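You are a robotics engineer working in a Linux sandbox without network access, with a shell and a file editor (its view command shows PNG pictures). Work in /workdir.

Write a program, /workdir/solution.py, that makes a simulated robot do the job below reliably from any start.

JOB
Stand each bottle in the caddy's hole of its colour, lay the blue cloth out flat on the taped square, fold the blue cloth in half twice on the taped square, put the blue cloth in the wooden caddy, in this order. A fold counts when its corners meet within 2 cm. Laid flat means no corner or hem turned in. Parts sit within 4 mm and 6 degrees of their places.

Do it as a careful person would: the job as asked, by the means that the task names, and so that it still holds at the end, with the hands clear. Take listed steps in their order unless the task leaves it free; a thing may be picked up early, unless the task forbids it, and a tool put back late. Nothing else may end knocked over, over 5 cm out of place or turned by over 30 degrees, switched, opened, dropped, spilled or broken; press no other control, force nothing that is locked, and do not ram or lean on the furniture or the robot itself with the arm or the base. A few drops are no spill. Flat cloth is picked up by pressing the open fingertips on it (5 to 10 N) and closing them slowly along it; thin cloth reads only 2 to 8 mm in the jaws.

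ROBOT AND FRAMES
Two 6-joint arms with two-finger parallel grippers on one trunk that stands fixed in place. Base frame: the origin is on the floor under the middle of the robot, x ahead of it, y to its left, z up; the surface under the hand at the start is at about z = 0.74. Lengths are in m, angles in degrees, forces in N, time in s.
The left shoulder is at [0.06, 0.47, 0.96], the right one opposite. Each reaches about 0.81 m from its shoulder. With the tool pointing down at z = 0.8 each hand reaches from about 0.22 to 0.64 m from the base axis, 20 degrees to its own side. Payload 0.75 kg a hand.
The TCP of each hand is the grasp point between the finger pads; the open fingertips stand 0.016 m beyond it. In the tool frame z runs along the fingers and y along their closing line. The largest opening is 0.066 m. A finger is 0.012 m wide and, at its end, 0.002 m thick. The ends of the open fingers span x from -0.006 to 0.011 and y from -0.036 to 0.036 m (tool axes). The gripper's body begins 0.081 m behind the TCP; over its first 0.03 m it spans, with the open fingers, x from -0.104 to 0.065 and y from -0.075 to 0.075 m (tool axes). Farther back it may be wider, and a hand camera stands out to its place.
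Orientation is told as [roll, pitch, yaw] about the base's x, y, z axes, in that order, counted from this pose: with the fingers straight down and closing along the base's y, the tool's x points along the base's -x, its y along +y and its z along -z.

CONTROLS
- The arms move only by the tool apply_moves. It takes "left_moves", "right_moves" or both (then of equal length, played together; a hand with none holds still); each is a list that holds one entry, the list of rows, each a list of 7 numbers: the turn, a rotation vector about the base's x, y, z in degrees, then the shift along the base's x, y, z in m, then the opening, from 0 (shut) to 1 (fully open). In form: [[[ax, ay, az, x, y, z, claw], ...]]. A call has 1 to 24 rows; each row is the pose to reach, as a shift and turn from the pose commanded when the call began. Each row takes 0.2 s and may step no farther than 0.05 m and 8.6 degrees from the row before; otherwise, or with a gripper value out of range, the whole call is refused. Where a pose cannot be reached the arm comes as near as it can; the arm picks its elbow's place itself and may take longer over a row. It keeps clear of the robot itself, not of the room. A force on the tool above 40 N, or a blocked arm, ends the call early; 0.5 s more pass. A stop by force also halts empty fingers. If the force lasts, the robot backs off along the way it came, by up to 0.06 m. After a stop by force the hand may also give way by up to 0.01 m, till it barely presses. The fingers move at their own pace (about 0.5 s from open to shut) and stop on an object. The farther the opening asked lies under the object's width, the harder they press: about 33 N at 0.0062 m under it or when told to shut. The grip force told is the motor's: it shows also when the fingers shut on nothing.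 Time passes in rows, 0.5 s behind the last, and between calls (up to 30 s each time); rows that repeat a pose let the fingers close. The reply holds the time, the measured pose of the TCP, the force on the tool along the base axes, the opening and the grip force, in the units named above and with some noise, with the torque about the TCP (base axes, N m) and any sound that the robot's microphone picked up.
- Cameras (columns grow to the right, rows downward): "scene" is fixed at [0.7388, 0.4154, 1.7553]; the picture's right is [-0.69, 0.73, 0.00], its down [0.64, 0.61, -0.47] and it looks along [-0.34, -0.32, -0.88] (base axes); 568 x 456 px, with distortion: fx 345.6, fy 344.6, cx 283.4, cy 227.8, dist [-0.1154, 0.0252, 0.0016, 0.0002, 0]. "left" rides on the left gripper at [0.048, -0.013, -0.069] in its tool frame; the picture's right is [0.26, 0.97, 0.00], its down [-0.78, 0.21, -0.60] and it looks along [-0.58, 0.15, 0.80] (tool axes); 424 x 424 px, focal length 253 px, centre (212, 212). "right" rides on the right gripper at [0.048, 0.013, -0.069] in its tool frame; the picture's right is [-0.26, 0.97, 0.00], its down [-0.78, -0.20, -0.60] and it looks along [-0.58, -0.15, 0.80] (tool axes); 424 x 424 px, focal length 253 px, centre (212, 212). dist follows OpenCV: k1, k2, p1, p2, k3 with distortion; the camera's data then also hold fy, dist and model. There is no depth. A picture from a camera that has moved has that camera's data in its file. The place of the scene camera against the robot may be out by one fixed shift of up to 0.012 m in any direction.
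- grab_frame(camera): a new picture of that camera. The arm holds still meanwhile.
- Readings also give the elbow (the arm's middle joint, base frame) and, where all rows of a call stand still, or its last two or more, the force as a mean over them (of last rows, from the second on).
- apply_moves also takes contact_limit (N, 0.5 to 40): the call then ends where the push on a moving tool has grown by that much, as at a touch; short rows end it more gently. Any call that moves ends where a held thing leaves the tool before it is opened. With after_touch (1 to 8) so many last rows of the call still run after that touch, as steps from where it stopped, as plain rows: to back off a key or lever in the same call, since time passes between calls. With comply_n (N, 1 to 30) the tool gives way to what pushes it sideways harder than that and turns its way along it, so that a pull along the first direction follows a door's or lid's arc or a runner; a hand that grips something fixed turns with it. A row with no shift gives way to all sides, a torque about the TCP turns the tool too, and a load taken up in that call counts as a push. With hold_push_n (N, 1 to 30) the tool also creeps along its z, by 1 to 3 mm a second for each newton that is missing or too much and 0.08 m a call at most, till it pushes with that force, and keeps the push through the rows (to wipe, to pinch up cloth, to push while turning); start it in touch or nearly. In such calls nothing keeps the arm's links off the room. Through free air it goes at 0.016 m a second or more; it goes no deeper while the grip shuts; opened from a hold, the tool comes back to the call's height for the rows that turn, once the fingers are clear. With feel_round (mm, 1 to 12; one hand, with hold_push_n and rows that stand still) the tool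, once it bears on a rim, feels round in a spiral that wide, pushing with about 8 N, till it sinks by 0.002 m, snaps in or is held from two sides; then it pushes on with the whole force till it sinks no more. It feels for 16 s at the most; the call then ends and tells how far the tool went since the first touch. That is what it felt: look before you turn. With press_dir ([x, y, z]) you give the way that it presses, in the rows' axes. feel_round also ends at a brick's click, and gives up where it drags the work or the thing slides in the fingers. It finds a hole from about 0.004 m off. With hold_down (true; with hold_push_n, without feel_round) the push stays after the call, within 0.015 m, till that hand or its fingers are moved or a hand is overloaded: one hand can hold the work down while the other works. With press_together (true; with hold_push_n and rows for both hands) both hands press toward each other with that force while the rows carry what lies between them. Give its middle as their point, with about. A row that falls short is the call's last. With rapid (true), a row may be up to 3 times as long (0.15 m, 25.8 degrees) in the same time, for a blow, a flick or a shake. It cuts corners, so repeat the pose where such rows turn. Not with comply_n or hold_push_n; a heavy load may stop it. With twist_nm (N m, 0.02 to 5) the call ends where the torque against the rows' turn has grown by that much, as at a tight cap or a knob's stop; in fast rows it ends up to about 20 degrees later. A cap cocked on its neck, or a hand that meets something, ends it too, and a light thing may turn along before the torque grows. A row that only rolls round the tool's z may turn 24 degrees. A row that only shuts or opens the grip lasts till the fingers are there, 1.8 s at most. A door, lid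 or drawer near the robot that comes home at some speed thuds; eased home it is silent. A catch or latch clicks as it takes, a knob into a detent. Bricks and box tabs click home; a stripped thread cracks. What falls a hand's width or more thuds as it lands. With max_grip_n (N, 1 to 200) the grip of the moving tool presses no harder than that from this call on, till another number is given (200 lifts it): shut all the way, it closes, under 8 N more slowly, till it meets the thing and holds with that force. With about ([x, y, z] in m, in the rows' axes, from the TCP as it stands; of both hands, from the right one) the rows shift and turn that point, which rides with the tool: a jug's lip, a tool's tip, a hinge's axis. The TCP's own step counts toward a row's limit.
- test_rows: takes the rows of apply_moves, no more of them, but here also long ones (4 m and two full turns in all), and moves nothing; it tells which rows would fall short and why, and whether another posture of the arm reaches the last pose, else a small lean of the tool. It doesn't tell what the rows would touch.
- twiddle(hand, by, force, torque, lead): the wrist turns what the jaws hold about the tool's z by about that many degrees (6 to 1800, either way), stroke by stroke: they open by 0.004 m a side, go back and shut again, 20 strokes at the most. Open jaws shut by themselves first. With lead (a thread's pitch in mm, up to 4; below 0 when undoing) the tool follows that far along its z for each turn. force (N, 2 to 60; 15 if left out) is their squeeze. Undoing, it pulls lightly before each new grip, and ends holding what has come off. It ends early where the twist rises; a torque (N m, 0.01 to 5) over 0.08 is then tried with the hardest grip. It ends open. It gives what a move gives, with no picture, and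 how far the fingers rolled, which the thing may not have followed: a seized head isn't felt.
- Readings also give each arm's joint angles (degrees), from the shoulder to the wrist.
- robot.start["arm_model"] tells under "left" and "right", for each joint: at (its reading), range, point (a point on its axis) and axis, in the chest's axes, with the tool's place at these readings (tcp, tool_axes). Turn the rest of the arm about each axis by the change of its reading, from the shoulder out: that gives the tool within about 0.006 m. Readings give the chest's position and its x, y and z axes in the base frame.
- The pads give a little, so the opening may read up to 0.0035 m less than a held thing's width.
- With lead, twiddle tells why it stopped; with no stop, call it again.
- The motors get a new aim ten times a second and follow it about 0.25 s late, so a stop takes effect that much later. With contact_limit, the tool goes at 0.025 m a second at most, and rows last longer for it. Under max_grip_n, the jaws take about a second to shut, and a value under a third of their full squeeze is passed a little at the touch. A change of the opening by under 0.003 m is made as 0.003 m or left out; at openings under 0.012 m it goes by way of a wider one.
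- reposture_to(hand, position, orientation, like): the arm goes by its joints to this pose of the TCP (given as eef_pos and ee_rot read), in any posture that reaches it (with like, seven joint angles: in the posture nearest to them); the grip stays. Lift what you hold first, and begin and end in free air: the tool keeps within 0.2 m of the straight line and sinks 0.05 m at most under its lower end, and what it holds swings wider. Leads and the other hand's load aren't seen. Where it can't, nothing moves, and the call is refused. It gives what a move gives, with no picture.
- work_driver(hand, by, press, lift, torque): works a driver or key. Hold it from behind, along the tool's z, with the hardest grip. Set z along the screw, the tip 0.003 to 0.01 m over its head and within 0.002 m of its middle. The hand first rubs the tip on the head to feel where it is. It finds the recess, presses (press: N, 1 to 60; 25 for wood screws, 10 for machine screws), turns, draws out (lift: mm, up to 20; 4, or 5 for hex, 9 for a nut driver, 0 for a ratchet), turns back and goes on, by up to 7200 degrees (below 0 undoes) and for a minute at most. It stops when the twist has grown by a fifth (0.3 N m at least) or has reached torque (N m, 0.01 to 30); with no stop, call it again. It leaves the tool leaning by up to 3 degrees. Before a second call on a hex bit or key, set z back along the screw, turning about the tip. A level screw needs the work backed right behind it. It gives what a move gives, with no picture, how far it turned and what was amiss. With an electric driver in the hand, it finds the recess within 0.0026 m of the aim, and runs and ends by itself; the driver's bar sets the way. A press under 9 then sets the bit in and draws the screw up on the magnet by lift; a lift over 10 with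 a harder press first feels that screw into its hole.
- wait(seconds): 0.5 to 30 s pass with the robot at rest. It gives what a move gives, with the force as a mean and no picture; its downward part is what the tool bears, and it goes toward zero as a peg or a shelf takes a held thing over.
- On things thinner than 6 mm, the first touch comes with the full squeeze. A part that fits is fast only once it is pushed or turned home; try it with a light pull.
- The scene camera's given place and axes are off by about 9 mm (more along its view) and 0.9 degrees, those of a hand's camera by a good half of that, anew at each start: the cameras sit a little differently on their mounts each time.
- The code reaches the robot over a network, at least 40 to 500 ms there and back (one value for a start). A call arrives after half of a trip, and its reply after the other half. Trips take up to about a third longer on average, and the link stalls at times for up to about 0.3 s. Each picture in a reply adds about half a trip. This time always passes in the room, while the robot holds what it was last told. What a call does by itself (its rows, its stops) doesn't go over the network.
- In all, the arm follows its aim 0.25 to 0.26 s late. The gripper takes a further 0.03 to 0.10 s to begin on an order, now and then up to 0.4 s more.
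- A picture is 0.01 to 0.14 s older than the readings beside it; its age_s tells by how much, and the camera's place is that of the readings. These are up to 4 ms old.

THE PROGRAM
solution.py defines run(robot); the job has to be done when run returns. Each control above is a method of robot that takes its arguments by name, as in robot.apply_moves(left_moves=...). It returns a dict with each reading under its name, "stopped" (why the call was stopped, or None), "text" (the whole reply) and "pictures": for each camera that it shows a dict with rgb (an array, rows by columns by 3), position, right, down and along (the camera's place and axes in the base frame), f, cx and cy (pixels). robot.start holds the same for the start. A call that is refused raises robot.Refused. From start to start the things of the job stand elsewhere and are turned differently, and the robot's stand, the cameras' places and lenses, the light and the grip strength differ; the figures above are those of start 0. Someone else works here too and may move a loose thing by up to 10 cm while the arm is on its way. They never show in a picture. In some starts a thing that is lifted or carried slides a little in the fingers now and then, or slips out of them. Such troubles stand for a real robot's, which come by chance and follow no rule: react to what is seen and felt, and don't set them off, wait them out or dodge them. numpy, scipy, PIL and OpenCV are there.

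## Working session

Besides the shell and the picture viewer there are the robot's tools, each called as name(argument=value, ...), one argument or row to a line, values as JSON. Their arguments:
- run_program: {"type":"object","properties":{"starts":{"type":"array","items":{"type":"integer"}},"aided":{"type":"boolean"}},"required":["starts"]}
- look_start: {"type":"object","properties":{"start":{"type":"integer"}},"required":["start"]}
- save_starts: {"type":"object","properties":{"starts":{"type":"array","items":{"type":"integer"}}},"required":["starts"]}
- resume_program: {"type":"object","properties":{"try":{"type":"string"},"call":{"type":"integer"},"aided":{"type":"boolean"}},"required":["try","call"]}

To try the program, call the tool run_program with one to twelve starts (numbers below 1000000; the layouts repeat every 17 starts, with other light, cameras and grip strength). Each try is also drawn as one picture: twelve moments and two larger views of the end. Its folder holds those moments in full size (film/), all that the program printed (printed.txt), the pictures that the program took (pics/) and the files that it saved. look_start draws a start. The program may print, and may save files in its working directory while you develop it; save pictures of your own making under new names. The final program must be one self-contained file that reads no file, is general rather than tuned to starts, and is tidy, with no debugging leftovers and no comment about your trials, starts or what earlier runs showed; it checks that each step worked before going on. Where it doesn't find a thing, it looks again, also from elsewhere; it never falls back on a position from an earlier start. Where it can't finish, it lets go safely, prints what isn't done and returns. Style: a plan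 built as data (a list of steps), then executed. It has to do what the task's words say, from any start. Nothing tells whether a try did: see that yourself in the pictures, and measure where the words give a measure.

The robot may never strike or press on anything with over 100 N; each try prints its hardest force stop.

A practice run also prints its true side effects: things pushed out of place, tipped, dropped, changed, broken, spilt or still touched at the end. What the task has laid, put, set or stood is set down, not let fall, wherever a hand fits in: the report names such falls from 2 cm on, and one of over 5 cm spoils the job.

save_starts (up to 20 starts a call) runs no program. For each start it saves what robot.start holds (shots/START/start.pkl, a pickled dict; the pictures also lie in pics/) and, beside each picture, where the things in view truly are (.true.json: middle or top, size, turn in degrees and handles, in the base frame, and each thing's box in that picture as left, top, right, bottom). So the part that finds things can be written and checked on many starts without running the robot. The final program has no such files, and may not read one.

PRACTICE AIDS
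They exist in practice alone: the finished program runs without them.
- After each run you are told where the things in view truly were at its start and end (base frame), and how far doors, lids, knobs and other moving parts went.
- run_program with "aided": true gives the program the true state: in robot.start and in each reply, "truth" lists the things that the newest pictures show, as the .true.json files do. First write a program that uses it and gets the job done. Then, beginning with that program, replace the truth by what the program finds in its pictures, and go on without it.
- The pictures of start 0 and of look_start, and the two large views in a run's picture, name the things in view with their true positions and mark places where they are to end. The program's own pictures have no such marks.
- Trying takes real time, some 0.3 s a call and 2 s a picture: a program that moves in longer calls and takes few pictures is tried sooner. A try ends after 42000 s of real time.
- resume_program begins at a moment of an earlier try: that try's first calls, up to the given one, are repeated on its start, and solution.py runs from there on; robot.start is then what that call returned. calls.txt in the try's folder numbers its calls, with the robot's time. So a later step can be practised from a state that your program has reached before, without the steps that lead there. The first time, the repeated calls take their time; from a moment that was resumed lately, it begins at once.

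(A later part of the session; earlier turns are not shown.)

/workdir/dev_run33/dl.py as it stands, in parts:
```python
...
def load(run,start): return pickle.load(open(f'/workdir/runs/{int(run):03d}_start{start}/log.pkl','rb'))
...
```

```bash
cd /workdir/dev; cat m4_bottles.py; cat mock.py
```

```text
# ---------------------------------------------------------------- handling the bottles

GRIP_HEIGHT, OVER_BOTTLES, LIFT, CARRY = 0.046, 0.14, 0.024, RIM + 0.014
BOTTLE_GRIP, WIDE_OF_BOTTLE = 12.0, 0.054
BOTTLE_BALLS = np.array([(0.018, 0.018), (0.038, 0.018), (0.058, 0.018), (0.08, 0.012), (0.103, 0.007)])
# Where the right hand goes to look over its side of the table: place, height and heading.
LOOKOUTS = (((-0.14, -0.32), 0.31, 25), ((-0.12, -0.52), 0.28, 60), ((-0.1, -0.2), 0.28, -30),
            ((-0.16, -0.17), 0.3, 30), ((-0.13, -0.05), 0.3, -10), ((-0.08, -0.08), 0.3, 65),
            ((0.0, -0.3), 0.3, -15), ((-0.02, -0.55), 0.3, 15), ((-0.14, -0.56), 0.3, 0))
# Places on the bare square where a fallen bottle may be stood up.
STANDING_ROOM = np.array([(-0.03, -0.11), (-0.12, -0.1), (0.03, -0.15)])


class Bottles:
    """The bottles and the caddy as last seen, and the right hand's work on them."""

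    def __init__(self, rig):
        self.rig, self.arm = rig, rig.arms["right"]
        self.caddy, self.loose, self.stood, self.doubted, self.fallen = None, {}, set(), {}, None
        # The bottle in the hand: its colour, and its foot and axis in the hand's frame.
        self.colour, self.hold, self.rightings = None, None, 0

    def places(self, but=None):
        places = {**self.loose, **{colour: self.caddy.hole(colour) for colour in self.stood}}
        return np.array([place for colour, place in places.items() if colour != but]).reshape(-1, 2)

    def clearance(self, points, but=None):
        """How far points in space stay from the bottles and the wall."""
        gaps = [(cdist(points, at(place) + BOTTLE_BALLS[:, :1] * UP) - BOTTLE_BALLS[:, 1]).min() for place in self.places(but)]
        return float(min([points[:, 1].min() - WALL, *gaps]))

    def look_from(self, place, height, yaw):
        self.rig.move(leg(right=to(at(place, height), tool(yaw), 1.0)), leg(right=to()))
        return self.rig.look("right")

    def missing(self):
        return [colour for colour in COLOURS if colour not in self.stood and colour not in self.loose]

    def all_stand(self):
        """Looks from more and more places till the caddy and every bottle are found; gives whether all are in it."""
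        views, caddy = [self.look_from(*LOOKOUTS[0])], None
        self.stood, self.loose, self.fallen = set(), {}, None
        for lookout in LOOKOUTS[1:]:
            views.append(self.look_from(*lookout))
            caddy = caddy or find_caddy(views)
            if caddy:
                self.caddy = caddy
                for some in [views, views[-2:]][:len(views) - 1]:
                    self.stood.update(colour for colour in self.missing() if stands_in_hole(some, caddy, colour))
                    self.loose.update(find_bottles(some, self.missing(), caddy, self.places()))
                report_bottles(self)  #dev
                if not self.missing():
                    return not self.loose
        for colour, first in product(self.missing(), range(len(views) - 1)):
            if caddy and not self.fallen:
                pose = find_fallen(views[first:first + 2], colour, caddy, self.places())
                self.fallen = pose and (colour, *pose)
        if not self.loose and not self.fallen:
            raise Trouble("the caddy or a bottle is not to be seen")
        return False

    def find_caddy_again(self):
        self.caddy = find_caddy([self.look_from(*lookout) for lookout in LOOKOUTS[:2]]) or self.caddy

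    def best_yaw(self, place, floor, colour, liked):
        """The heading with which hand and camera keep best clear of the other bottles."""
        def merit(yaw):
            p, R = self.carrying(place, floor, yaw)[:2] if self.holds() else (at(place, floor + GRIP_HEIGHT), tool(yaw))
            sight = np.linspace(p + R @ (self.arm.mount[0] - TIP), at(place - 0.025 * along(yaw), RIM), 6)
            room = self.clearance(np.vstack([hand_shape(p, R, WIDE_OF_BOTTLE), sight]), colour)
            return min(room, 0.016) - 2e-5 * abs(yaw - liked) - 0.01 * (not self.arm.reaches(p, R))

        return max(self.arm.facing(place) + np.arange(-150, 151, 10), key=merit)

    def close_in(self, colour):
        """Goes over a bottle and makes sure that it has not been moved meanwhile."""
        place = self.loose[colour]
        yaw = self.best_yaw(place, 0.0, colour, self.arm.facing(place) + 40)
        foot, _, score = bottle_near(self.look_from(place, OVER_BOTTLES, yaw), place, self.places(colour))
        say("close", colour, round(yaw), np.round((foot[:2] - place) * 1000, 1), round(score, 2), "true", truth_of(colour, foot[:2]))  #dev
        if score > 0.3 and dist(foot[:2], place) < 0.007:
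            self.loose[colour] = (place + foot[:2]) / 2
        elif colour not in self.doubted or dist(self.doubted[colour], place) > 0.005:
            self.doubted[colour] = place
            raise Trouble(f"the {colour} bottle may have been moved")

    def holds(self):
        return self.hold is not None and self.arm.opening > 0.003 and self.arm.grip > BOTTLE_GRIP / 3

    def held_pose(self, pose=None):
        """The foot and the axis of the held bottle."""
        p, R = pose or self.arm.pose()
        return p + R @ self.hold[0], R @ self.hold[1]

    def look_at_hold(self):
        """Sees how the bottle now sits in the fingers; gives the picture."""
        if not self.holds():
            raise Trouble("the bottle is not in the hand")
        view = self.rig.look("right")
        (p, R), (foot, axis) = self.arm.pose(), self.held_pose()
        level = (p - foot) @ axis
        if self.arm.opening > 1.6 * BOTTLE_RADIUS:
            guesses = [(level, 0.0025, 0.04), (level, 0.007, 0.14), (level + 0.01, 0.004, 0.05), (SHOULDER, 0.004, 0.05)]
        else:
            guesses = [(CAP_TOP + (0.009 if self.arm.opening < BOTTLE_RADIUS else -0.009), 0.006, 0.08)]
        fits = [fit_bottle([view], foot + (level - guess) * axis, axis, R.T * [[slide], [0.001], [slide]], R.T[:2] * [[tilt], [0.02]])
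                for guess, slide, tilt in guesses]
        foot, axis, score = max(fits, key=lambda fit: fit[2] + 0.05 * (fit is fits[0]))
        say("  hold", np.round((foot - self.held_pose()[0]) * 1000, 1), np.round(np.degrees(axis[:2]), 1), [round(f[2], 2) for f in fits], "foot", np.round((foot - at([0, 0])) * 1000, 1), "true", truth_of(self.colour, foot[:2]))  #dev
        if score > 0.35 or len(fits) == 1:
            self.hold = (foot - p) @ R, axis @ R
        return view

    def check_hold(self):
        """Makes sure that the fingers still have the bottle well by its body; gives the picture."""
        view = self.look_at_hold()
        if -self.hold[0] @ self.hold[1] > SHOULDER - 0.008:
            raise Trouble("the bottle has slid down in the fingers")
        return view

    def shut_on(self, colour, foot, axis):
        """Shuts the fingers on the bottle between them."""
        self.rig.settle(["right"])
        for rows in (6, 2, 2, 2):
            self.rig.move(leg(right=to(claw=0.0)), leg(rows=rows, right=to()), max_grip_n=BOTTLE_GRIP)
            if self.arm.grip > BOTTLE_GRIP / 2:
                break
        p, R = self.arm.pose()
        self.colour, self.hold = colour, ((foot - p) @ R * [1, 0, 1], unit(axis @ R * [1, 0, 1]))
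        if not self.holds():
            raise Trouble("the fingers have not caught the bottle")

    def grasp(self, colour):
        """Takes hold of a standing bottle and lifts it off the table."""
        place = self.loose[colour]
        self.rig.move(leg(0.02, right=to(at(place, OVER_BOTTLES - 0.015), claw=WIDE_OF_BOTTLE / JAW)),
                      leg(0.025, right=to(at(place, GRIP_HEIGHT))))
        self.shut_on(colour, at(place), UP)
        self.rig.move(leg(0.008, right=to(self.arm.aim[0] + LIFT * UP)))
        self.check_hold()

    def let_go(self):
        self.hold, p = None, self.arm.aim[0]
        self.rig.move(leg(rows=2, right=to(claw=WIDE_OF_BOTTLE / JAW)), leg(rows=2, right=to()),
                      leg(0.03, right=to(at(p, max(OVER_BOTTLES, p[2] - TABLE)))))

    def carrying(self, place, height, yaw):
        """The hand's goal that has the held bottle upright with its foot that high over a place."""
        foot, axis = self.hold
        R = tool(yaw) @ exp_rot(swing_from(axis, -UP))
        return to(at(place, height) - R @ foot, R)

    def way(self, start, end):
        """Places in a close row from start to end, and the least height at which they clear the other bottles."""
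        others = self.places(self.colour)

        def track(via):
            return np.vstack([np.linspace(a, b, 2 + int(dist(a, b) / 0.018))[1:] for a, b in ((start, via), (via, end))])

        def room(via):
            return cdist(track(via), others).min() if len(others) else 1.0

        vias = [via for via in grid((start + end) / 2, 0.2, 0.02) if via[0] > -SQUARE_HALF[0] - 0.015]
        via = min(vias, key=lambda via: dist(start, via) + dist(via, end) + 30 * max(0.0, 0.054 - room(via)))
        if room(via) > 2 * BOTTLE_RADIUS + 0.008:
            return track(via), CARRY
        return track((start + end) / 2), BOTTLE_HEIGHT + 0.02

    def carry(self, end, yaw):
        """Carries the held bottle as low as the way allows, and looks at it again before it comes over the caddy."""
        start, first_yaw = self.held_pose()[0][:2], self.arm.yaw_of(*self.arm.aim)
        places, height = self.way(start, end)
        stations = list(zip([start, *places], np.linspace(first_yaw, yaw, len(places) + 1)))
        edge = int(self.caddy.covers(places, BOTTLE_RADIUS + 0.008).argmax())
        if edge > 2:
            low = LIFT if height == CARRY else height
            self.rig.move(*(leg(0.02, right=self.carrying(place, low, y)) for place, y in stations[:edge + 1]),
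                          leg(0.012, right=self.carrying(stations[edge][0], height, stations[edge][1])))
            self.look_at_hold()
        self.rig.move(*(leg(0.02, right=self.carrying(place, height, y)) for place, y in stations[edge if edge > 2 else 0:]),
                      leg(right=to()), leg(0.01, rows=2, right=self.carrying(end, RIM + 0.007, yaw)))

    def is_down(self, level):
        """Whether the held bottle is seen to be upright, with its foot under that level."""
        self.look_at_hold()
        foot, axis = self.held_pose()
        return foot[2] < TABLE + level and np.hypot(*axis[:2]) < 0.06

    def insert(self, hole, yaw):
        """Brings the held bottle right over the hole under it, and lowers it to the hole's floor."""
        rig = self.rig
        for attempt in range(12):
            view = self.check_hold()
            found, score = climb(lambda near: ring_score([view], near, 0.001, 0.4), hole, (0.002, 0.0006, 0.0002))
            if score < 0.22:
                raise Trouble("the hole is not under the bottle")
            hole, miss = found, self.held_pose()[0] - at(found, RIM + 0.005)
            say("  ring", round(float(score), 2), "miss", np.round(miss * 1000, 1))  #dev
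            if np.hypot(*miss[:2]) < 0.001 + 0.00013 * attempt and miss[2] > -0.005:
                rig.move(leg(0.004, right=to(self.arm.aim[0] - (0.013 + miss[2]) * UP)), free=False)
                show(rig, "entered", "right")  #dev
                if self.arm.force[2] < FRICTION_FORCE + 2.2 + 0.3 * attempt and self.is_down(RIM - 0.004):
                    rig.move(leg(0.007, right=to(self.arm.aim[0] - (RIM - 0.008 - CADDY_FLOOR) * UP)), free=False)
                    show(rig, "bottom", "right")  #dev
                    if self.is_down(CADDY_FLOOR + 0.007):
                        return
                rig.move(leg(0.008, right=to(self.arm.aim[0] + (TABLE + RIM + 0.005 - self.held_pose(self.arm.aim)[0][2]) * UP)))
                self.check_hold()
            rig.come_anew(right=self.carrying(hole, RIM + 0.005, yaw))
        raise Trouble(f"the {self.colour} bottle does not go into its hole")

    def righting_grip(self, foot, axis):
        """The hand's pose at a fallen bottle from which it can best bring it upright; None if there is no room."""
        def merit(option):
            lean, p, R = option
            shape = hand_shape(p, R, WIDE_OF_BOTTLE)
            over = shape[:, 2] - TABLE - self.caddy.surface(shape[:, :2], 0.003) - 0.1 * np.linalg.norm(shape - p, axis=1)
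            return min(over.min(), self.clearance(shape) - 0.008, 0.0) - 1e-5 * abs(lean) - (not self.arm.reaches(p, R))

        options = []
        for turn, lean in product(range(0, 360, 30), (0, -25, 25, -50, 50, 56)):
            R = exp_rot(swing_from(UP, axis)) @ tool(heading(axis) + turn, lean)
            options.append((lean, foot + 0.046 * axis + 0.007 * R[:, 2], R))
        best = max(options, key=merit)
        say("  righting", best[0], round(merit(best), 4), np.round(swing_and_yaw(best[2])[1]))  #dev
        return best[1:] if merit(best) > -0.007 else None

    def pick_up_fallen(self, colour, foot, axis):
        """Takes hold of a bottle that lies or leans, and stands it on the table."""
        middle = np.maximum((foot + axis * BOTTLE_HEIGHT / 2)[:2], [TABLE_EDGE, WALL + 0.14])
        views = [self.look_from(middle, 0.2, self.arm.facing(middle) + turn) for turn in (-35, 35)]
        foot, axis, score = fit_bottle(views, foot, axis, np.eye(3) * 0.005, np.eye(3) * 0.08)
        say("FALLEN", colour, round(score, 2), np.round(foot - at([0, 0]), 3), np.round(axis, 2), truth_of(colour, (foot + axis * 0.054)[:2]))  #dev
        grip = score > 0.4 and self.righting_grip(foot, axis)
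        if not grip:
            raise Trouble(f"the fingers cannot get at the fallen {colour} bottle")
        (p, R), self.rightings = grip, self.rightings + 1
        over = p - 0.04 * R[:, 2]
        self.rig.move(leg(right=to(at(over, 0.2), R, WIDE_OF_BOTTLE / JAW)), leg(0.02, right=to(over)), leg(0.008, right=to(p)))
        place = max(STANDING_ROOM, key=lambda room: min([0.13, *np.linalg.norm(self.places() - room, axis=1)]))
        self.loose[colour] = place
        self.shut_on(colour, foot, axis)
        yaw = self.best_yaw(place, 0.0, colour, self.arm.facing(place))
        self.rig.move(leg(0.008, right=to(p + 0.01 * axis + 0.015 * UP)), leg(0.025, right=to(at(p, 0.19))),
                      leg(0.03, right=self.carrying(place, 0.14, yaw)), leg(0.025, right=self.carrying(place, LIFT, yaw)))
        self.set_free()

    def stand_next(self):
        if self.fallen and self.rightings < 5 and self.righting_grip(*self.fallen[1:]):
            return self.pick_up_fallen(*self.fallen)
        if not self.loose:
            raise Trouble("a fallen bottle is out of reach")
        colour = max(self.loose, key=lambda name: self.caddy.hole(name)[1])
        self.close_in(colour)
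        self.grasp(colour)
        hole = self.caddy.hole(colour)
        yaw = self.best_yaw(hole, CADDY_FLOOR, colour, 90)
        self.carry(hole, yaw)
        self.insert(hole, yaw)
        self.let_go()

    def set_free(self):
        """Stands a held bottle on its place on the table, and lifts the open hand clear."""
        self.rig.move(leg(rows=2, right=to()), free=False)
        if self.holds():
            self.look_at_hold()
            place, yaw = self.loose[self.colour], self.arm.yaw_of(*self.arm.aim)
            if dist(self.held_pose()[0][:2], place) > 0.02:
                yaw = self.best_yaw(place, 0.0, self.colour, yaw)
                self.carry(place, yaw)
                self.look_at_hold()
            self.rig.move(leg(0.008, right=self.carrying(place, -0.001, yaw)), free=False)
        self.let_go()
"""dry run of solution.py on a kinematic stand-in with drawn pictures: catches exceptions, refused rows and unreachable poses"""
import sys,pickle,os,inspect
import numpy as np, cv2
os.chdir('/workdir/tmp')
g={}; exec(compile(open('/workdir/solution.py').read(),'solution.py','exec'),g)
from scipy.spatial.transform import Rotation as Ro
start=pickle.load(open('/workdir/runs/006_start0/calls.pkl','rb'))['start']
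arms={h:g['Arm'](h,start,g['Calibration']()) for h in g['HANDS']}
O=np.array([0.432,0]); at=g['at']; CIRC=g['COMPASS']
COL=dict(white=(200,200,200),violet=(90,40,130),teal=(20,140,140),black=(30,30,30))
s=0.1345
SHAPES=dict(heap=[(.12,.25),(.22,.24),(.25,.36),(.13,.38)],mid=[(-.06,-.05),(.05,-.07),(.09,.06),(-.03,.08)],kite=[(.11,.17),(-.1,.0),(-.125,-.08),(-.04,-.1)],
  fold=[(.1,.156),(-.125,.016),(.015,-.21),(.1,-.156)],skew=[(-.15,-.12),(.11,-.16),(.15,.1),(-.11,.14)],flat=[(-s-.01,-s),(s-.01,-s),(s-.01,s),(-s-.01,s)],half=[(-s-.01,-s),(-.01,-s),(-.01,s),(-s-.01,s)],quarter=[(-s-.01,-s),(-.01,-s),(-.01,0),(-s-.01,0)],
  curl=[(-s-.01,-s+.025),(-s+.015,-s),(s-.01,-s),(s-.01,s),(-s-.01,s)],tray=[(-.02,-.415),(.11,-.415),(.11,-.285),(-.02,-.285)])
def rect(c,t,w,l): return [tuple(np.array(c)+a*w/2*g['along'](-t)+b*l/2*g['along'](90-t)) for a,b in ((-1,-1),(1,-1),(1,1),(-1,1))]
SHAPES.update(halfP=rect((-.015,.02),60,.13,.27),halfQ=rect((-.055,-.022),22,.13,.27),quarter=rect((-.05,0),0,.138,.13))
class Mock:
    class Refused(Exception): pass
    def __init__(s):
        s.start=start; s.t=0; s.cmd={h:a.told for h,a in arms.items()}; s.claw={h:1 for h in arms}; s.k=0; s.turned=False; s.held=None; s.shape='heap'; s.low=dict.fromkeys(arms,0); s.f=dict.fromkeys(arms,0)
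        s.b={x['name'].split()[0]:np.r_[np.array(x['centre'][:2])-O,0] for x in start['truth'] if 'bottle' in x['name']}
    def tips(s,h): p,R=arms[h].forward(arms[h].q)[:2]; return p+R@g['TIP']-[*O,0.74]
    def reply(s,text=''):
        r=dict(t=round(s.t,1),stopped=None,text=text)
        for h,a in arms.items():
            p,R=a.forward(a.q)[:2]
            r.update({h+'_eef_pos':p,h+'_ee_rot':Ro.from_matrix(R@g['POINTING_DOWN']).as_euler('xyz',degrees=True),h+'_joint angles':np.insert(a.q,2,0),h+'_opening':max(0.033 if s.held and h=='right' else 0.0035,s.claw[h]*0.066),h+'_force':[0,0,s.f[h]],h+'_grip_force':10*(s.claw[h]<0.3)})
        return r
    def apply_moves(s,**k):
        text=''; stack=[f.function for f in inspect.stack(0)]
        for h,a in arms.items():
            if h+'_moves' not in k: continue
            rows=np.array(k[h+'_moves'][0]); assert len(rows)<=24; p0,R0=s.cmd[h]; p1,R1=p0,R0; n=len(rows)
            for row in rows:
                p,R=p0+row[3:6],g['exp_rot'](np.radians(row[:3]))@R0
                f=3 if k.get('rapid') else 1
                assert g['dist'](p,p1)<=0.05*f and g['turn_between'](R,R1)<=8.6*f; p1,R1=p,R
                last=a.q; q,m=a.inverse(p,R,a.q+g['SAG']+g['FRICTION']*np.sign(0)); q=q-g['SAG']; FR=np.array([.2,1.0,.55,.15,.3,.25]); a.q=np.clip(a.q,q-FR,q+FR)
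                if m>0.003: text=f'{h} out of reach {p} {q.round()}'
                if np.abs(a.q-last).max()>30*f: text=f'{h} jump {last.round()} {q.round()}'
                z=s.tips(h)[2]; s.f[h]=0
                if z<0:
                    pp,RR=a.forward(a.q)[:2]; a.q=a.inverse(pp-[0,0,z],RR,a.q)[0]; s.f[h]=3-400*z
                if h=='right':
                    t=s.tips(h)
                    if s.held and row[6]>0.6: s.b[s.held][2]=0.005; s.held=None
                    if s.held: s.b[s.held]=t-[0,0,0.046]
                    elif row[6]<0.3: s.held=next((c for c,b in s.b.items() if np.hypot(*(b-t)[:2])<0.01 and t[2]<0.07),None)
            s.cmd[h]=p,R; s.claw[h]=row[6]
        if 'trail' in stack: s.shape='kite'
        if ('release' in stack or 'let_go' in stack) and 'stand_next' not in stack:
            for fn,shape in (('fetch','mid'),('open_up','fold'),('spread','curl' if s.shape=='fold' or s.shape=='curl' and not s.turned else 'flat'),('fold_once','halfQ'),('fold_twice','quarter'),('stow','tray')):
                if fn in stack: s.shape=shape
        if 'approach' in stack: s.turned=s.shape in ('curl','flat')
        s.t+=0.2*n+0.7; return s.reply(text)
    def wait(s,seconds): s.t+=seconds; return s.reply()
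    def grab_frame(s,camera):
        s.k+=1; s.t+=0.4; pic=dict(start['pictures'][camera])
        if camera!='scene':
            a=arms[camera]; p,R=a.forward(a.q)[:2]; Rc=R@a.mount[1]
            pic.update(position=p+R@a.mount[0],right=Rc[:,0],down=Rc[:,1],along=Rc[:,2])
        v=g['View'](pic); H,W=v.rgb.shape[:2]; P=v.hit(np.stack(np.meshgrid(np.arange(W*1.),np.arange(H*1.)),-1))
        im=np.full((H,W,3),120,np.uint8); x,y=np.abs(P[...,0]-0.432),np.abs(P[...,1])
        im[(x<.17)&(y<.19)&((x>.15)|(y>.17))]=(220,215,170)
        def fill(pts,col):
            pts=np.array(pts,float).reshape(-1,3)+[*O,0]
            if ((pts-v.p)@v.R[:,2]).min()>0.01: cv2.fillConvexPoly(im,cv2.convexHull((np.clip(v.project(pts),-3000,3000)*16).astype(np.int32)),col,cv2.LINE_AA,4)
        Q=v.hit(np.stack(np.meshgrid(np.arange(W*1.),np.arange(H*1.)),-1),0.032); im[(np.abs(Q[...,0]-0.447)<.118)&(np.abs(Q[...,1]+.35)<.118)]=(200,160,100)
        for k,c in enumerate(('black','teal','violet','white')): fill(at([-0.0675,-0.35+(k-1.5)*0.0557]+0.0235*CIRC,0.032),COL[c]); fill(at([-0.0675,-0.35+(k-1.5)*0.0557]+0.019*CIRC,0.032),(70,60,50))
        m=np.zeros((H,W),np.uint8); sh=np.array(SHAPES[s.shape])+O; ins=np.ones((H,W),bool)
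        for a_,b_ in zip(sh,np.roll(sh,-1,0)): ins&=((b_-a_)[0]*(P[...,1]-a_[1])-(b_-a_)[1]*(P[...,0]-a_[0]))>0
        im[ins]=(45,80,125)
        for c,b in sorted(s.b.items(),key=lambda e:-np.linalg.norm(e[1][:2]+O-v.p[:2])):
            fill([at(b[:2]+0.017*CIRC,z) for z in (b[2] if not (0.002<b[2]<0.032 and abs(b[0]+0.0675)<0.004) else 0.032,b[2]+0.066)],COL[c]); fill([at(b[:2]+0.0105*CIRC,b[2]+z) for z in (0.077,0.089)],(245,245,245)); fill([at(b[:2]+r*CIRC,b[2]+z) for r,z in ((0.004,0.09),(0.002,0.108))],(205,205,205))
        pic['rgb']=im
        return dict(pictures={camera:pic},truth=start['truth'],text='')
g['run'](Mock())
```

```bash
cd /workdir/dev; cat t50.py | head -50; python3 t50.py 033 | cut -c1-150 | head -150
```

```text
"""spread statistics of a run"""
import sys,re,glob,ast,numpy as np
run=sys.argv[1]
for f in sorted(glob.glob(f'/workdir/runs/{run}_start*/out.txt')):
    L=open(f).read().split('\n'); print('==',f.split('/')[-2], re.findall(r"'tip_bite': [0-9.]+|'fold': '.'",L[0]))
    cur=''
    for l in L:
        t=l.split('] ',1)[-1].strip()
        if t.startswith('SPREAD'): m=t.split(); cur=f'S{m[1]} b{float(m[3])*1000:.0f} s{m[5]}'
        elif t.startswith('OPEN UP'): cur='O'
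        elif t.startswith('FETCH'): cur='F'
        elif t.startswith('FOLD 1'): cur='F1'
        elif t.startswith('FOLD 2'): cur='F2 '+t.split()[-1]
        elif t.startswith('STOW'): cur='STOW'
        elif t.startswith('shut'): cur+=' '+t.split()[1][0]+t.split()[5]
        elif t.startswith('TRAIL'): cur+=' T'+t.split()[1]
        elif t.startswith('MISHAP') and cur: cur+=' !'+('left' if 'left the tool' in t else 'miss' if 'caught' in t else t[-30:])
        elif t.startswith('SURVEY') or t.startswith('END'):
            C=np.array(ast.literal_eval(re.search(r'\[\[.*?\]\]',t).group(0)))
            D=np.linalg.norm(C[:,None]-C,axis=2)[np.triu_indices(4,1)].round().astype(int)
            if t.startswith('END'): print('  ',cur,'-> END',D); cur=''; continue
            op=float(t.split()[2]); tail=t.split('area')[1].replace(' ','')
            o=np.argsort(np.arctan2(*(C[:,:2]-C[:,:2].mean(0)).T[::-1]))
            print('  ',l.split()[0],cur,'->',op,*([tail[4:],'z',C[o,2]] if op>0.85 else [tail[4:],np.sort(D)[:2]] if cur.startswith('F1') else [tail[4:],D] if cur.startswith(('F2','STOW')) else [])); cur=''
== 033_start52 []
   [129  -> 0.3
   [152 F l6.9 -> 0.29
   [193 O l2.0 T0.276 r2.1 -> 0.97 [[275,255],-30,[6,11,15,10]] z [ 1  1  1 11]
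   [219 S35 b28 s-1 l2.0 r1.6 -> 1.0 [[274,255],-3,[10,4,10,9]] z [10  6  1  1]
   [240 F1 l2.6 r2.7 -> 0.52 [[137,260],-22,[11,12,4,6]] [ 5 18]
   [257 F2 19.0 l2.6 r2.9 !miss -> 0.5 [[139,254],-19,[10,12,11,14]] [ 20 234 255 217 239  26]
   [275 F2 16.0 l2.3 r10.0 !miss -> 0.51 [[139,253],-24,[10,12,7,9]] [ 17 243 254 229 240  14]
   [297 F2 19.0 l3.0 r2.1 -> 0.28 [[142,155],8,[6,30,25,20]] [21 28 34 42 47  6]
   [329 O r2.6 T0.218 l0.0 !miss -> 0.33
   [366 O r11.6 T0.251 l2.0 -> 0.56
   [393 S16 b28 s1 l5.4 r1.6 -> 0.65
   [417 S16 b28 s-1 l2.1 r2.5 -> 0.97 [[276,256],0,[15,8,31,3]] z [11 15  5  7]
   [443 S35 b28 s-1 l3.2 r7.2 -> 0.99 [[278,255],7,[6,18,7,28]] z [ 1  9  1 13]
   [472 S16 b23 s-1 l10.8 r2.2 -> 1.0 [[258,276],-3,[8,19,7,15]] z [ 9  1  2 11]
   [489 S16 b23 s-1 l2.0 r0.0 !miss -> 0.97 [[252,274],-9,[5,19,6,15]] z [8 1 2 8]
   [515 S35 b23 s-1 l2.0 r2.4 -> 1.0 [[257,275],1,[20,4,10,4]] z [12  6  1  8]
   [540 S16 b23 s-1 l2.6 r2.0 -> 1.0 [[257,274],-5,[4,18,6,8]] z [4 1 2 6]
   [561 F1 l2.6 r2.6 -> 0.53 [[128,277],-23,[7,8,3,5]] [11 24]
   [578 F2 19.0 l2.6 r4.3 !miss -> 0.52 [[130,276],-27,[13,9,7,5]] [255 265  24  13 250 260]
   [594 F2 13.0 l2.6 r5.5 !miss -> 0.52 [[133,279],-29,[24,12,10,8]] [239 248  31  12 249 259]
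   [611 F2 13.0 l2.4 r0.0 !miss -> 0.51 [[132,273],-35,[21,10,8,5]] [242 253  30  13 248 259]
   [633 F2 16.0 l3.5 r4.5 -> 0.3 [[157,144],0,[29,30,7,21]] [13 31 48 34 59 46]
   [662 O l2.2 T0.247 r0.0 !miss -> 0.38
   [694 O l1.8 T0.246 r0.0 !miss -> 0.34
== 033_start53 []
   [114  -> 0.42
   [137 F l2.2 -> 0.28
   [166 O l1.8 T0.279 r0.0 !miss -> 0.38
   [179 O r0.0 !miss -> 0.38
   [222 O r1.6 T0.254 l1.9 -> 0.38
   [261 O r1.9 T0.329 l1.9 -> 0.99 [[278,255],-4,[9,3,13,5]] z [1 5 1 1]
   [282 F1 l2.5 r2.5 -> 0.52 [[139,256],-22,[8,5,5,8]] [3 5]
   [302 F2 13.0 l5.0 r3.7 -> 0.28 [[134,146],3,[12,9,13,13]] [22 26 20  4  5  6]
   STOW r7.6 -> END [18 20 14  4  7  7]
   [336  -> 0.27
   [355 F r5.0 -> 0.2
   [393 O l2.9 T0.256 r2.5 -> 0.38
   [460 O l2.4 T0.235 r4.2 T0.231 l2.1 T0.335 r1.9 -> 0.99 [[276,255],2,[9,13,11,6]] z [ 1 13  1  1]
   [478 F1 l2.5 r2.2 -> 0.52 [[139,257],-22,[12,3,4,11]] [5 8]
   [500 F2 13.0 l11.8 r10.2 -> 0.32 [172,155],5,[36,24,5,45]] [89 83  6 17 95 89]
   [538 O l2.5 T0.247 r2.1 -> 0.5
   [567 O r1.8 T0.309 l0.0 !miss -> 0.38
   [600 O l2.5 T0.274 r2.2 -> 0.63
   [666 O l5.6 T0.23 r1.9 T0.231 l3.2 T0.258 r1.8 -> 0.36
== 033_start54 []
   [114  -> 0.35
   [133 F l5.1 -> 0.35
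   [170 O r1.9 T0.318 l1.9 -> 0.5
   [195 S16 b28 s-1 l1.9 r4.9 -> 0.99 [[255,279],2,[7,5,18,7]] z [ 1  1 12  1]
   [223 S16 b23 s-1 l2.2 r9.7 -> 1.0 [[260,276],0,[5,16,4,9]] z [ 1 14  3  1]
   [242 F1 l2.4 r2.4 -> 0.52 [[128,277],-23,[6,8,3,5]] [9 9]
   [266 F2 16.0 l11.3 r0.5 -> 0.4 [[148,246],-49,[22,87,41,5]] [245  88 133 243 113 144]
   [306 O l1.9 T0.325 r1.9 -> 0.54
   [323 S16 b23 s-1 l1.9 r0.0 !miss -> 0.54
   [350 S16 b28 s-1 l2.2 r2.2 -> 0.98 [[281,254],5,[2,13,5,22]] z [ 1  1  1 13]
   [368 S35 b23 s-1 l0.0 r1.9 !miss -> 0.99 [[276,254],4,[3,15,5,18]] z [ 1  1  2 13]
   [389 S16 b23 s1 l1.9 r1.9 !he cloth is not in the fingers -> 0.97 [[276,256],1,[3,18,6,18]] z [ 1  1  6 13]
   [407 S35 b28 s-1 l0.0 r1.9 !miss -> 0.95 [[274,253],0,[13,18,5,18]] z [ 1  1  7 13]
   [430 S16 b23 s-1 l2.2 r1.9 -> 0.99 [[258,276],-5,[5,25,5,17]] z [ 2  1  4 15]
   [456 S16 b23 s1 l1.9 r11.9 !he cloth is not in the fingers -> 0.49
   [493 O r2.4 T0.274 l1.9 -> 0.53
   [517 S16 b23 s-1 l2.2 r2.4 -> 0.97 [[259,275],-3,[22,4,20,5]] z [15 11  1  7]
   [540 S35 b28 s1 l3.2 r1.9 -> 0.99 [[259,279],-2,[17,6,21,5]] z [15  4  1  7]
   [566 S16 b28 s-1 l2.4 r1.9 -> 0.98 [[259,275],-2,[5,21,5,24]] z [ 8  1  4 14]
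   [591 S16 b23 s-1 l3.2 r2.4 -> 0.84
   [628 O l1.9 T0.345 r1.9 -> 0.55
   [653 S16 b28 s-1 l2.4 r3.8 -> 0.95 [[253,274],-4,[21,7,29,5]] z [12  3  1 10]
   [682 S16 b28 s-1 l11.3 r1.9 -> 0.94 [[255,275],-3,[4,23,3,26]] z [ 8  1  7 18]
   [708 S16 b23 s-1 l3.5 r1.9 -> 0.99 [[257,275],-8,[16,6,24,4]] z [12  1  2  6]
== 033_start55 []
   [122  -> 0.31
   [143 F l4.6 -> 0.3
   [178 O r1.9 T0.332 l1.9 -> 0.67
   [200 S16 b28 s-1 l1.8 r2.4 -> 0.99 [[257,275],0,[6,7,5,4]] z [1 8 2 1]
   [221 F1 l2.6 r2.6 -> 0.52 [[128,276],-21,[7,7,4,4]] [3 3]
   [243 F2 13.0 l6.0 r2.0 -> 0.26 [[143,132],5,[8,16,8,5]] [ 7  7  8  6  5 10]
   STOW r7.7 -> END [11  6  8  5  4  2]
   [280  -> 0.27
   [302 F r10.3 -> 0.34
   [338 O l1.8 T0.316 r2.5 -> 0.59
   [362 S16 b23 s-1 l1.7 r5.2 -> 1.0 [[276,257],-4,[18,3,11,4]] z [17  2  1  6]
   [388 S35 b23 s-1 l1.9 r1.9 -> 1.0 [[277,257],3,[5,18,5,8]] z [1 1 2 2]
   [410 S16 b28 s-1 l2.5 r1.8 -> 1.0 [[278,256],-4,[20,4,11,5]] z [18  3  1  7]
   [432 S16 b28 s-1 l2.0 r2.5 -> 1.0 [[280,256],-9,[5,20,5,8]] z [1 2 4 7]
   [459 S35 b28 s-1 l2.0 r5.5 -> 1.0 [[275,255],-4,[17,4,7,5]] z [16  6  1  7]
   [480 F1 l2.6 r2.5 -> 0.52 [[138,257],-22,[7,3,3,9]] [ 8 21]
   [497 F2 13.0 l0.0 r0.0 !miss -> 0.52 [[138,256],-26,[7,3,3,8]] [ 20 255 250 242 237   5]
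   [516 F2 16.0 l3.8 r2.3 -> 0.26 [[133,149],0,[7,15,21,20]] [18 55  3 54 17 52]
   STOW r4.1 -> END [19 38  4 36 21 36]
   [549  -> 0.27
   [569 F r7.4 -> 0.18
   [611 O r1.9 T0.281 l2.2 -> 0.5
   [654 O l1.8 T0.291 r2.8 -> 0.5
   [677 S16 b23 s-1 l2.2 r2.8 -> 0.85
== 033_start56 []
   [108  -> 0.39
   [130 F l6.3 -> 0.24
   [169 O r2.0 T0.31 l2.5 -> 0.63
   [192 S35 b28 s-1 l4.3 r2.5 -> 0.99 [[257,276],-1,[25,5,15,6]] z [24 12  9  1]
   [215 S16 b28 s1 l2.4 r2.1 -> 1.0 [[257,276],-7,[22,3,13,9]] z [24  3  4  1]
   [238 S35 b23 s1 l1.9 r1.9 -> 1.0 [[260,278],2,[21,6,8,7]] z [23  4  3  1]
   [264 S35 b23 s1 l3.9 r1.9 -> 1.0 [[260,276],2,[21,4,9,8]] z [23  6  1  1]
   [288 S16 b23 s-1 l2.1 r1.8 -> 0.99 [[258,277],1,[5,8,7,9]] z [ 1  1  1 10]
   [306 F1 l2.6 r2.6 -> 0.53 [129,277],-22,[6,7,3,6]] [ 1 10]
   [329 F2 16.0 l3.9 r1.8 -> 0.21 [[143,121],29,[34,18,5,38]] [39 68 16 31 47 71]
   [368 O l3.5 T0.252 r3.0 -> 0.5
   [395 S16 b28 s-1 l2.7 r6.0 -> 0.99 [[258,275],-6,[13,7,12,6]] z [19  2  1  1]
   [416 F1 l2.6 r2.6 -> 0.53 [[128,277],-21,[7,4,3,11]] [ 5 19]
   [439 F2 13.0 l3.9 r4.8 -> 0.27 [[143,133],4,[5,9,10,9]] [26 12  3 20 25  9]
   STOW r10.8 -> END [31 14  3 24 31 12]
   [472  -> 0.27
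   [493 F r3.2 -> 0.38
   [565 O r2.3 T0.231 l3.4 T0.238 r1.9 T0.258 l3.5 -> 0.51
   [591 S16 b23 s-1 l7.9 r1.8 -> 0.97 [[255,274],0,[10,9,19,10]] z [ 1  1 25 10]
   [614 S16 b28 s-1 l2.1 r2.2 -> 0.82
   [634 S16 b28 s-1 l2.5 r1.8 -> 0.99 [[255,275],-5,[16,5,13,5]] z [ 1  1 19  6]
   [657 S35 b23 s1 l1.9 r2.2 -> 0.99 [[257,275],1,[15,9,9,5]] z [ 1  1 17  6]
   [675 F1 l2.6 r2.5 -> 0.52 [[128,277],-21,[8,5,5,4]] [ 7 13]
   [689 F2 16.0 l3.2 r3.6 !miss -> 0.5 [[127,271],-23,[7,6,5,6]] [264 264  17   7 248 247]
== 033_start57 []
   [101  -> 0.28
   [124 F l3.1 -> 0.25
   [164 O l8.6 T0.286 r2.0 -> 0.53
   [192 S16 b23 s-1 l2.7 r1.6 -> 1.0 [[279,255],-3,[5,8,4,11]] z [ 1  1 11  4]
   [211 F1 l2.0 r2.3 -> 0.47 [[129,256],-22,[8,9,7,5]] [2 6]
   [228 F2 19.0 l2.3 r2.0 !miss -> 0.47 [[132,252],-26,[4,9,6,9]] [  8 247 251 242 246  13]
   [242 F2 19.0 l3.1 r2.0 !miss -> 0.49 [[135,253],-21,[5,10,4,11]] [ 19 255 255 244 245  13]
   [261 F2 13.0 l3.9 r2.3 -> 0.29 [[134,159],0,[13,13,16,24]] [46 10  9 39 54 19]
   [298 O l2.7 T0.249 r2.3 -> 0.58
   [319 S16 b28 s-1 l2.3 r2.3 -> 0.98 [[257,274],-4,[14,10,17,7]] z [ 1 17  8  1]
   [345 S35 b23 s-1 l7.8 r2.0 -> 0.99 [[256,274],0,[6,16,7,8]] z [ 1 12  2  2]
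   [366 F1 l2.7 r2.7 -> 0.51 [[127,276],-23,[11,15,4,6]] [4 7]
   [383 F2 19.0 l2.3 r0.0 !miss -> 0.49 [[131,269],-29,[25,16,9,9]] [226 245  39  20 256 274]
   [404 F2 16.0 l12.9 r4.3 -> 0.28 [[167,145],3,[30,23,7,34]] [12 77 77 76 75  5]
   [441 O l2.3 T0.243 r2.0 -> 0.57
   [466 S16 b28 s-1 l2.3 r2.0 -> 0.99 [[274,257],-1,[19,5,9,8]] z [18  1  9  1]
   [492 S35 b28 s1 l5.9 r2.0 -> 0.96 [[274,254],8,[17,9,8,8]] z [18  7  4  1]
   [506 S35 b23 s-1 l2.0 r0.0 !miss -> 0.95 [[274,250],9,[17,8,14,5]] z [18  3  3  1]
   [532 S16 b23 s-1 l11.7 r2.0 -> 0.99 [[255,275],9,[8,11,12,6]] z [ 1  2 14  1]
   [550 F1 l2.7 r2.3 -> 0.51 [[129,275],-22,[12,6,4,4]] [8 8]
   [570 F2 16.0 l3.5 r6.6 -> 0.29 alse [108 145  63  85  96  92]
   [584  -> 0.29
   [598  -> 0.29
   [612  -> 0.29
   [626  -> 0.29
   [640  -> 0.29
   [654  -> 0.29
   [668  -> 0.29
   [682  -> 0.29
```

```bash
cd /workdir/dev; cat t70.py; python3 t70.py 033 | cut -c1-190
```

```text
"""fold 2: slip between layers at the pinch, from the logged truth"""
import sys,re,glob,ast,pickle,numpy as np
np.set_printoptions(suppress=True,linewidth=200)
for run in sys.argv[1:]:
  for f in sorted(glob.glob(f'/workdir/runs/{run}_start*/out.txt')):
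    L=open(f).read().split('\n'); log=None
    for i,l in enumerate(L):
        if 'FOLD 2' not in l: continue
        k=next((j for j in range(i,len(L)) if 'SURVEY' in L[j]),None)
        if k is None or not any(' hold ' in x for x in L[i:k]): continue
        f1=max((j for j in range(i) if 'FOLD 1' in L[j]),default=None)
        if f1 is None or L[f1].strip().endswith('P'): continue
        log=log or pickle.load(open(f.replace('out.txt','log.pkl'),'rb'))
        n=int(l[1:].split()[0]); C=lambda e: (np.array(e['truth']['blue cloth']['own_corners'])-e['origin'])*1000
        A=C([e for e in log if e['n']<=int(L[f1][1:].split()[0])][-1])
        near=np.argsort(A[:,0])[:2]; far=np.argsort(A[:,0])[2:]
        near=near[np.argsort(-A[near,1])]; far=far[np.argsort(-A[far,1])]
        order=[near[0],far[0],far[1],near[1]]
        H=C([e for e in log if e['n']<=n+4 and e['tag']=='hover'][-1])[order]
        e=[e for e in log if e['n']>n and e['tag']=='up'][0]; U=C(e)[order]
        a=(H[0]+H[1]-H[2]-H[3])[:2]; a/=np.linalg.norm(a); b=np.array([-a[1],a[0]])
        B=np.array(ast.literal_eval(re.search(r'\[\[.*?\]\]',L[k]).group(0)),float)[order]
        ops=[x.split(' op')[1].split()[0] for x in L[i:k] if ' shut ' in x][:2]
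        rel=lambda P: np.round([(P[1]-P[0])[:2]@a,(P[1]-P[0])[:2]@b,-(P[2]-P[3])[:2]@a,(P[2]-P[3])[:2]@b]).astype(int)
        print(f.split('/')[-2].replace('_start',':'),n,l.split('lean')[-1].replace('ridge','').replace('shift','s').replace('force','F') if 'lean' in l else '',ops,'B beyond T (out,hem) before',rel(H),'up',rel(U),'end',np.round([(B[0]-B[1])[0],(B[1]-B[0])[1],(B[3]-B[2])[0],(B[2]-B[3])[1]]).astype(int),'halves',np.round((B[2]+B[3]-B[0]-B[1])[:2]/2).astype(int))
033:52 275  -8  (0.02, 0.039) s 1.0 F 19.0 ['3.0', '2.1'] B beyond T (out,hem) before [11 -8 14 -1] up [ 9 -6 11 11] end [ 6 -2 17  3] halves [30 22]
033:52 611  -8  (0.02, 0.054) s 1.0 F 16.0 ['3.5', '4.5'] B beyond T (out,hem) before [ 11   0   6 -29] up [ 14  -3   3 -25] end [ 27 -20   5 -47] halves [ 12 -24]
033:53 282  -8  (0.02, 0.054) s 0.0 F 13.0 ['5.0', '3.7'] B beyond T (out,hem) before [-3 -2  2  0] up [ 15 -20   2   0] end [ 17 -14   4  -4] halves [-8 -8]
033:53 478  -8  (0.02, 0.054) s 2.0 F 13.0 ['11.8', '10.2'] B beyond T (out,hem) before [-6 -4  1  4] up [-4 -5  1  5] end [ 43 -78  56 -69] halves [10  0]
033:54 242  -8  (0.02, 0.039) s 2.0 F 16.0 ['11.3', '0.5'] B beyond T (out,hem) before [ 9  0 -5 -1] up [ 33  -8  10 -16] end [-120   56  170 -174] halves [-77  12]
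033:55 221  -8  (0.02, 0.039) s 0.0 F 13.0 ['6.0', '2.0'] B beyond T (out,hem) before [-2 -2 -2  0] up [-2 -2 -1 -1] end [ 5 -6 -1  6] halves [-3  4]
033:55 497  -2  (0.028, 0.046) s 0.0 F 16.0 ['3.8', '2.3'] B beyond T (out,hem) before [-4  0 13  4] up [ 20 -18   9   8] end [ 48 -21   7   6] halves [-24 -12]
033:56 306  -8  (0.028, 0.046) s 1.0 F 16.0 ['3.9', '1.8'] B beyond T (out,hem) before [ 2  2  0 -1] up [ 3  2 -1  0] end [ 11  11 -17  26] halves [-49 -26]
033:56 416  -8  (0.02, 0.039) s 0.0 F 13.0 ['3.9', '4.8'] B beyond T (out,hem) before [-4  1  4  4] up [-2  0  2  5] end [3 0 5 6] halves [-5 -9]
033:57 242  -8  (0.02, 0.039) s 1.0 F 13.0 ['3.9', '2.3'] B beyond T (out,hem) before [ 10 -15   0 -13] up [ 16 -24   0 -13] end [ 29 -36   1 -19] halves [-15 -18]
033:57 383  -8  (0.02, 0.054) s 0.0 F 16.0 ['12.9', '4.3'] B beyond T (out,hem) before [ 18  -7  29 -26] up [ 14  -4  18 -16] end [ 46 -61  31 -70] halves [-2  2]
033:57 550  -2  (0.028, 0.046) s 1.0 F 16.0 ['3.5', '6.6'] B beyond T (out,hem) before [-3  1  2  8] up [-1  1 23  0] end [-67 -52 -56 -22] halves [62 44]
033:58 309  -8  (0.028, 0.046) s 2.0 F 13.0 ['4.1', '11.3'] B beyond T (out,hem) before [ 3  6 15  1] up [ 9  0 10  3] end [ 89  41 -52  11] halves [-60  42]
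033:59 265  -8  (0.013, 0.039) s 1.0 F 13.0 ['2.4', '2.8'] B beyond T (out,hem) before [25  1  7  6] up [28  0 -1  6] end [ 46 -18  41 -82] halves [-36 -48]
033:59 379  -8  (0.02, 0.054) s 1.0 F 19.0 ['11.6', '4.8'] B beyond T (out,hem) before [-5 -4 10  9] up [-6 -4  3  8] end [ 2 -4 11 14] halves [ 4 -5]
033:59 587  -8  (0.013, 0.039) s 2.0 F 13.0 ['2.4', '2.8'] B beyond T (out,hem) before [ 21 -23  13   0] up [ 11 -17  28 -11] end [116 -85  23 -14] halves [-4 52]
033:60 273  -2  (0.013, 0.039) s 2.0 F 16.0 ['2.4', '8.9'] B beyond T (out,hem) before [ 1 -3  5 -1] up [ 23 -19  31 -14] end [ 56 -87  62 -84] halves [1 0]
033:60 414  -2  (0.02, 0.054) s 0.0 F 13.0 ['4.6', '4.3'] B beyond T (out,hem) before [  1  -1  24 -13] up [-2  2  7 -4] end [ -2 -26 -17   0] halves [  2 -17]
033:60 616  -2  (0.013, 0.039) s 1.0 F 13.0 ['2.2', '2.7'] B beyond T (out,hem) before [ 13 -12   4  -1] up [ 15 -13   6  -3] end [ 32 -99  20 -20] halves [ 9 48]
033:61 322  -2  (0.02, 0.054) s 1.0 F 19.0 ['3.7', '3.9'] B beyond T (out,hem) before [20  4  0  2] up [19  3  0  1] end [24 11  1  1] halves [-10   7]
033:62 534  -2  (0.02, 0.054) s 1.0 F 13.0 ['3.9', '3.4'] B beyond T (out,hem) before [ 19 -20   5  -2] up [ 8 -7  2 -1] end [ 16 -25   1   1] halves [10 39]
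033:63 265  -8  (0.02, 0.039) s 1.0 F 13.0 ['3.5', '1.6'] B beyond T (out,hem) before [ 20   1 -17  13] up [18 -4 -4  3] end [ 27  -5  10 -24] halves [ 20 -10]
```

```bash
cd /workdir/dev; python3 - <<'E'
import glob,pickle,numpy as np,re
for f in sorted(glob.glob('/workdir/runs/033_start*/calls.pkl')):
    d=pickle.load(open(f,'rb')); T=d['start']['truth']
    o=[x for x in T if x['name']=='taped square'][0]['top']
    print(f.split('/')[-2],[tuple(np.round((np.array(x['centre'])-o)[:2],2)) for x in T if 'bottle' in x['name']].__repr__().replace('np.float64',''), [l.split(']')[0] for l in open(f.replace('calls.pkl','out.txt')) if 'DONE stand' in l])
    c=[x for x in T if x['name']=='blue cloth']
print(c)
E
grep -h "press" ../runs/033_start55/out.txt | cut -c1-200 | head -12
```

```text
033_start52 [((-0.15), (-0.4)), ((-0.15), (-0.23)), ((-0.06), (-0.54)), ((-0.14), (-0.32))] ['[126 t=199.0']
033_start53 [((-0.16), (-0.34)), ((-0.16), (-0.25)), ((-0.17), (-0.41)), ((-0.1), (-0.51))] ['[111 t=180.3']
033_start54 [((-0.15), (-0.38)), ((-0.14), (-0.24)), ((-0.16), (-0.49)), ((-0.15), (-0.33))] ['[111 t=180.4']
033_start55 [((-0.17), (-0.42)), ((-0.16), (-0.24)), ((-0.11), (-0.58)), ((-0.15), (-0.34))] ['[119 t=189.3']
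033_start56 [((-0.16), (-0.52)), ((-0.09), (-0.51)), ((-0.15), (-0.38)), ((-0.16), (-0.32))] ['[105 t=175.8']
033_start57 [((-0.13), (-0.54)), ((-0.16), (-0.22)), ((-0.14), (-0.4)), ((-0.16), (-0.3))] ['[98 t=146.6']
033_start58 [((-0.15), (-0.39)), ((-0.16), (-0.21)), ((-0.06), (-0.57)), ((-0.15), (-0.31))] ['[105 t=174.6']
033_start59 [((-0.15), (-0.28)), ((-0.15), (-0.23)), ((-0.16), (-0.43)), ((-0.15), (-0.52))] ['[95 t=153.5']
033_start60 [((-0.16), (-0.41)), ((-0.16), (-0.29)), ((-0.13), (-0.53)), ((-0.14), (-0.35))] ['[103 t=164.6']
033_start61 [((-0.17), (-0.43)), ((-0.15), (-0.25)), ((-0.09), (-0.55)), ((-0.14), (-0.31))] ['[110 t=170.9']
033_start62 [((-0.11), (-0.53)), ((-0.16), (-0.24)), ((-0.16), (-0.43)), ((-0.16), (-0.33))] ['[119 t=173.1']
033_start63 [((-0.11), (-0.56)), ((-0.16), (-0.25)), ((-0.16), (-0.4)), ((-0.15), (-0.31))] ['[101 t=158.6']
[{'name': 'blue cloth', 'centre': [0.592, 0.301, 0.752], 'corners': [[0.625, 0.212, 0.741], [0.671, 0.378, 0.748], [0.503, 0.41, 0.741], [0.495, 0.242, 0.743]], 'top_z': 0.785, 'own_corners': [[0.635, 0.321, 0.741], [0.625, 0.212, 0.741], [0.561, 0.204, 0.746], [0.503, 0.41, 0.741]], 'lies_open': 0.47}]
[131 t=206.0] press {'left': 7.0} {'left': ([1.8, -0.4, 7.7], np.float64(0.0003))}
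[132 t=207.2] press {'left': 8.84} {'left': ([-7.7, 2.8, 10.3], np.float64(0.0001))}
[149 t=239.6] press {'right': 7.0} {'right': ([-6.1, -6.6, 13.8], np.float64(0.0034))}
[162 t=270.6] press {'left': 7.0} {'left': ([2.1, -0.5, 17.1], np.float64(0.0005))}
[163 t=271.9] press {'left': 1.3199999999999985} {'left': ([-2.8, 4.6, 6.8], np.float64(0.0005))}
[164 t=273.2] press {'left': 3.879999999999999} {'left': ([2.3, -1.5, 14.9], np.float64(0.0005))}
[185 t=308.8] press {'left': np.float64(11.0), 'right': np.float64(11.0)} {'left': ([-4.6, 3.4, 12.7], np.float64(0.0008)), 'right': ([-6.5, -9.3, 19.8], np.float64(0.0027))}
[186 t=310.1] press {'left': 12.040000000000001, 'right': 6.359999999999999} {'left': ([-5.8, 2.0, 15.2], np.float64(0.0008)), 'right': ([-4.7, -5.2, 15.8], np.float64(0.0027))}
[209 t=346.4] press {'left': 7.0, 'right': 7.0} {'left': ([1.2, 1.0, 12.8], np.float64(0.0024)), 'right': ([-7.0, -4.8, 10.7], np.float64(0.0019))}
[230 t=388.9] press {'left': np.float64(13.0), 'right': np.float64(13.0)} {'left': ([2.5, -5.6, 21.1], np.float64(0.0044)), 'right': ([7.9, 7.3, 18.9], np.float64(0.002))}
[231 t=390.1] press {'left': 8.919999999999998, 'right': 10.680000000000001} {'left': ([1.0, 0.7, 15.4], np.float64(0.0045)), 'right': ([1.1, -0.2, 17.8], np.float64(0.0021))}
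[258 t=441.8] press {'right': 7.0} {'right': ([-5.3, -5.4, 8.9], np.float64(0.0035))}
```

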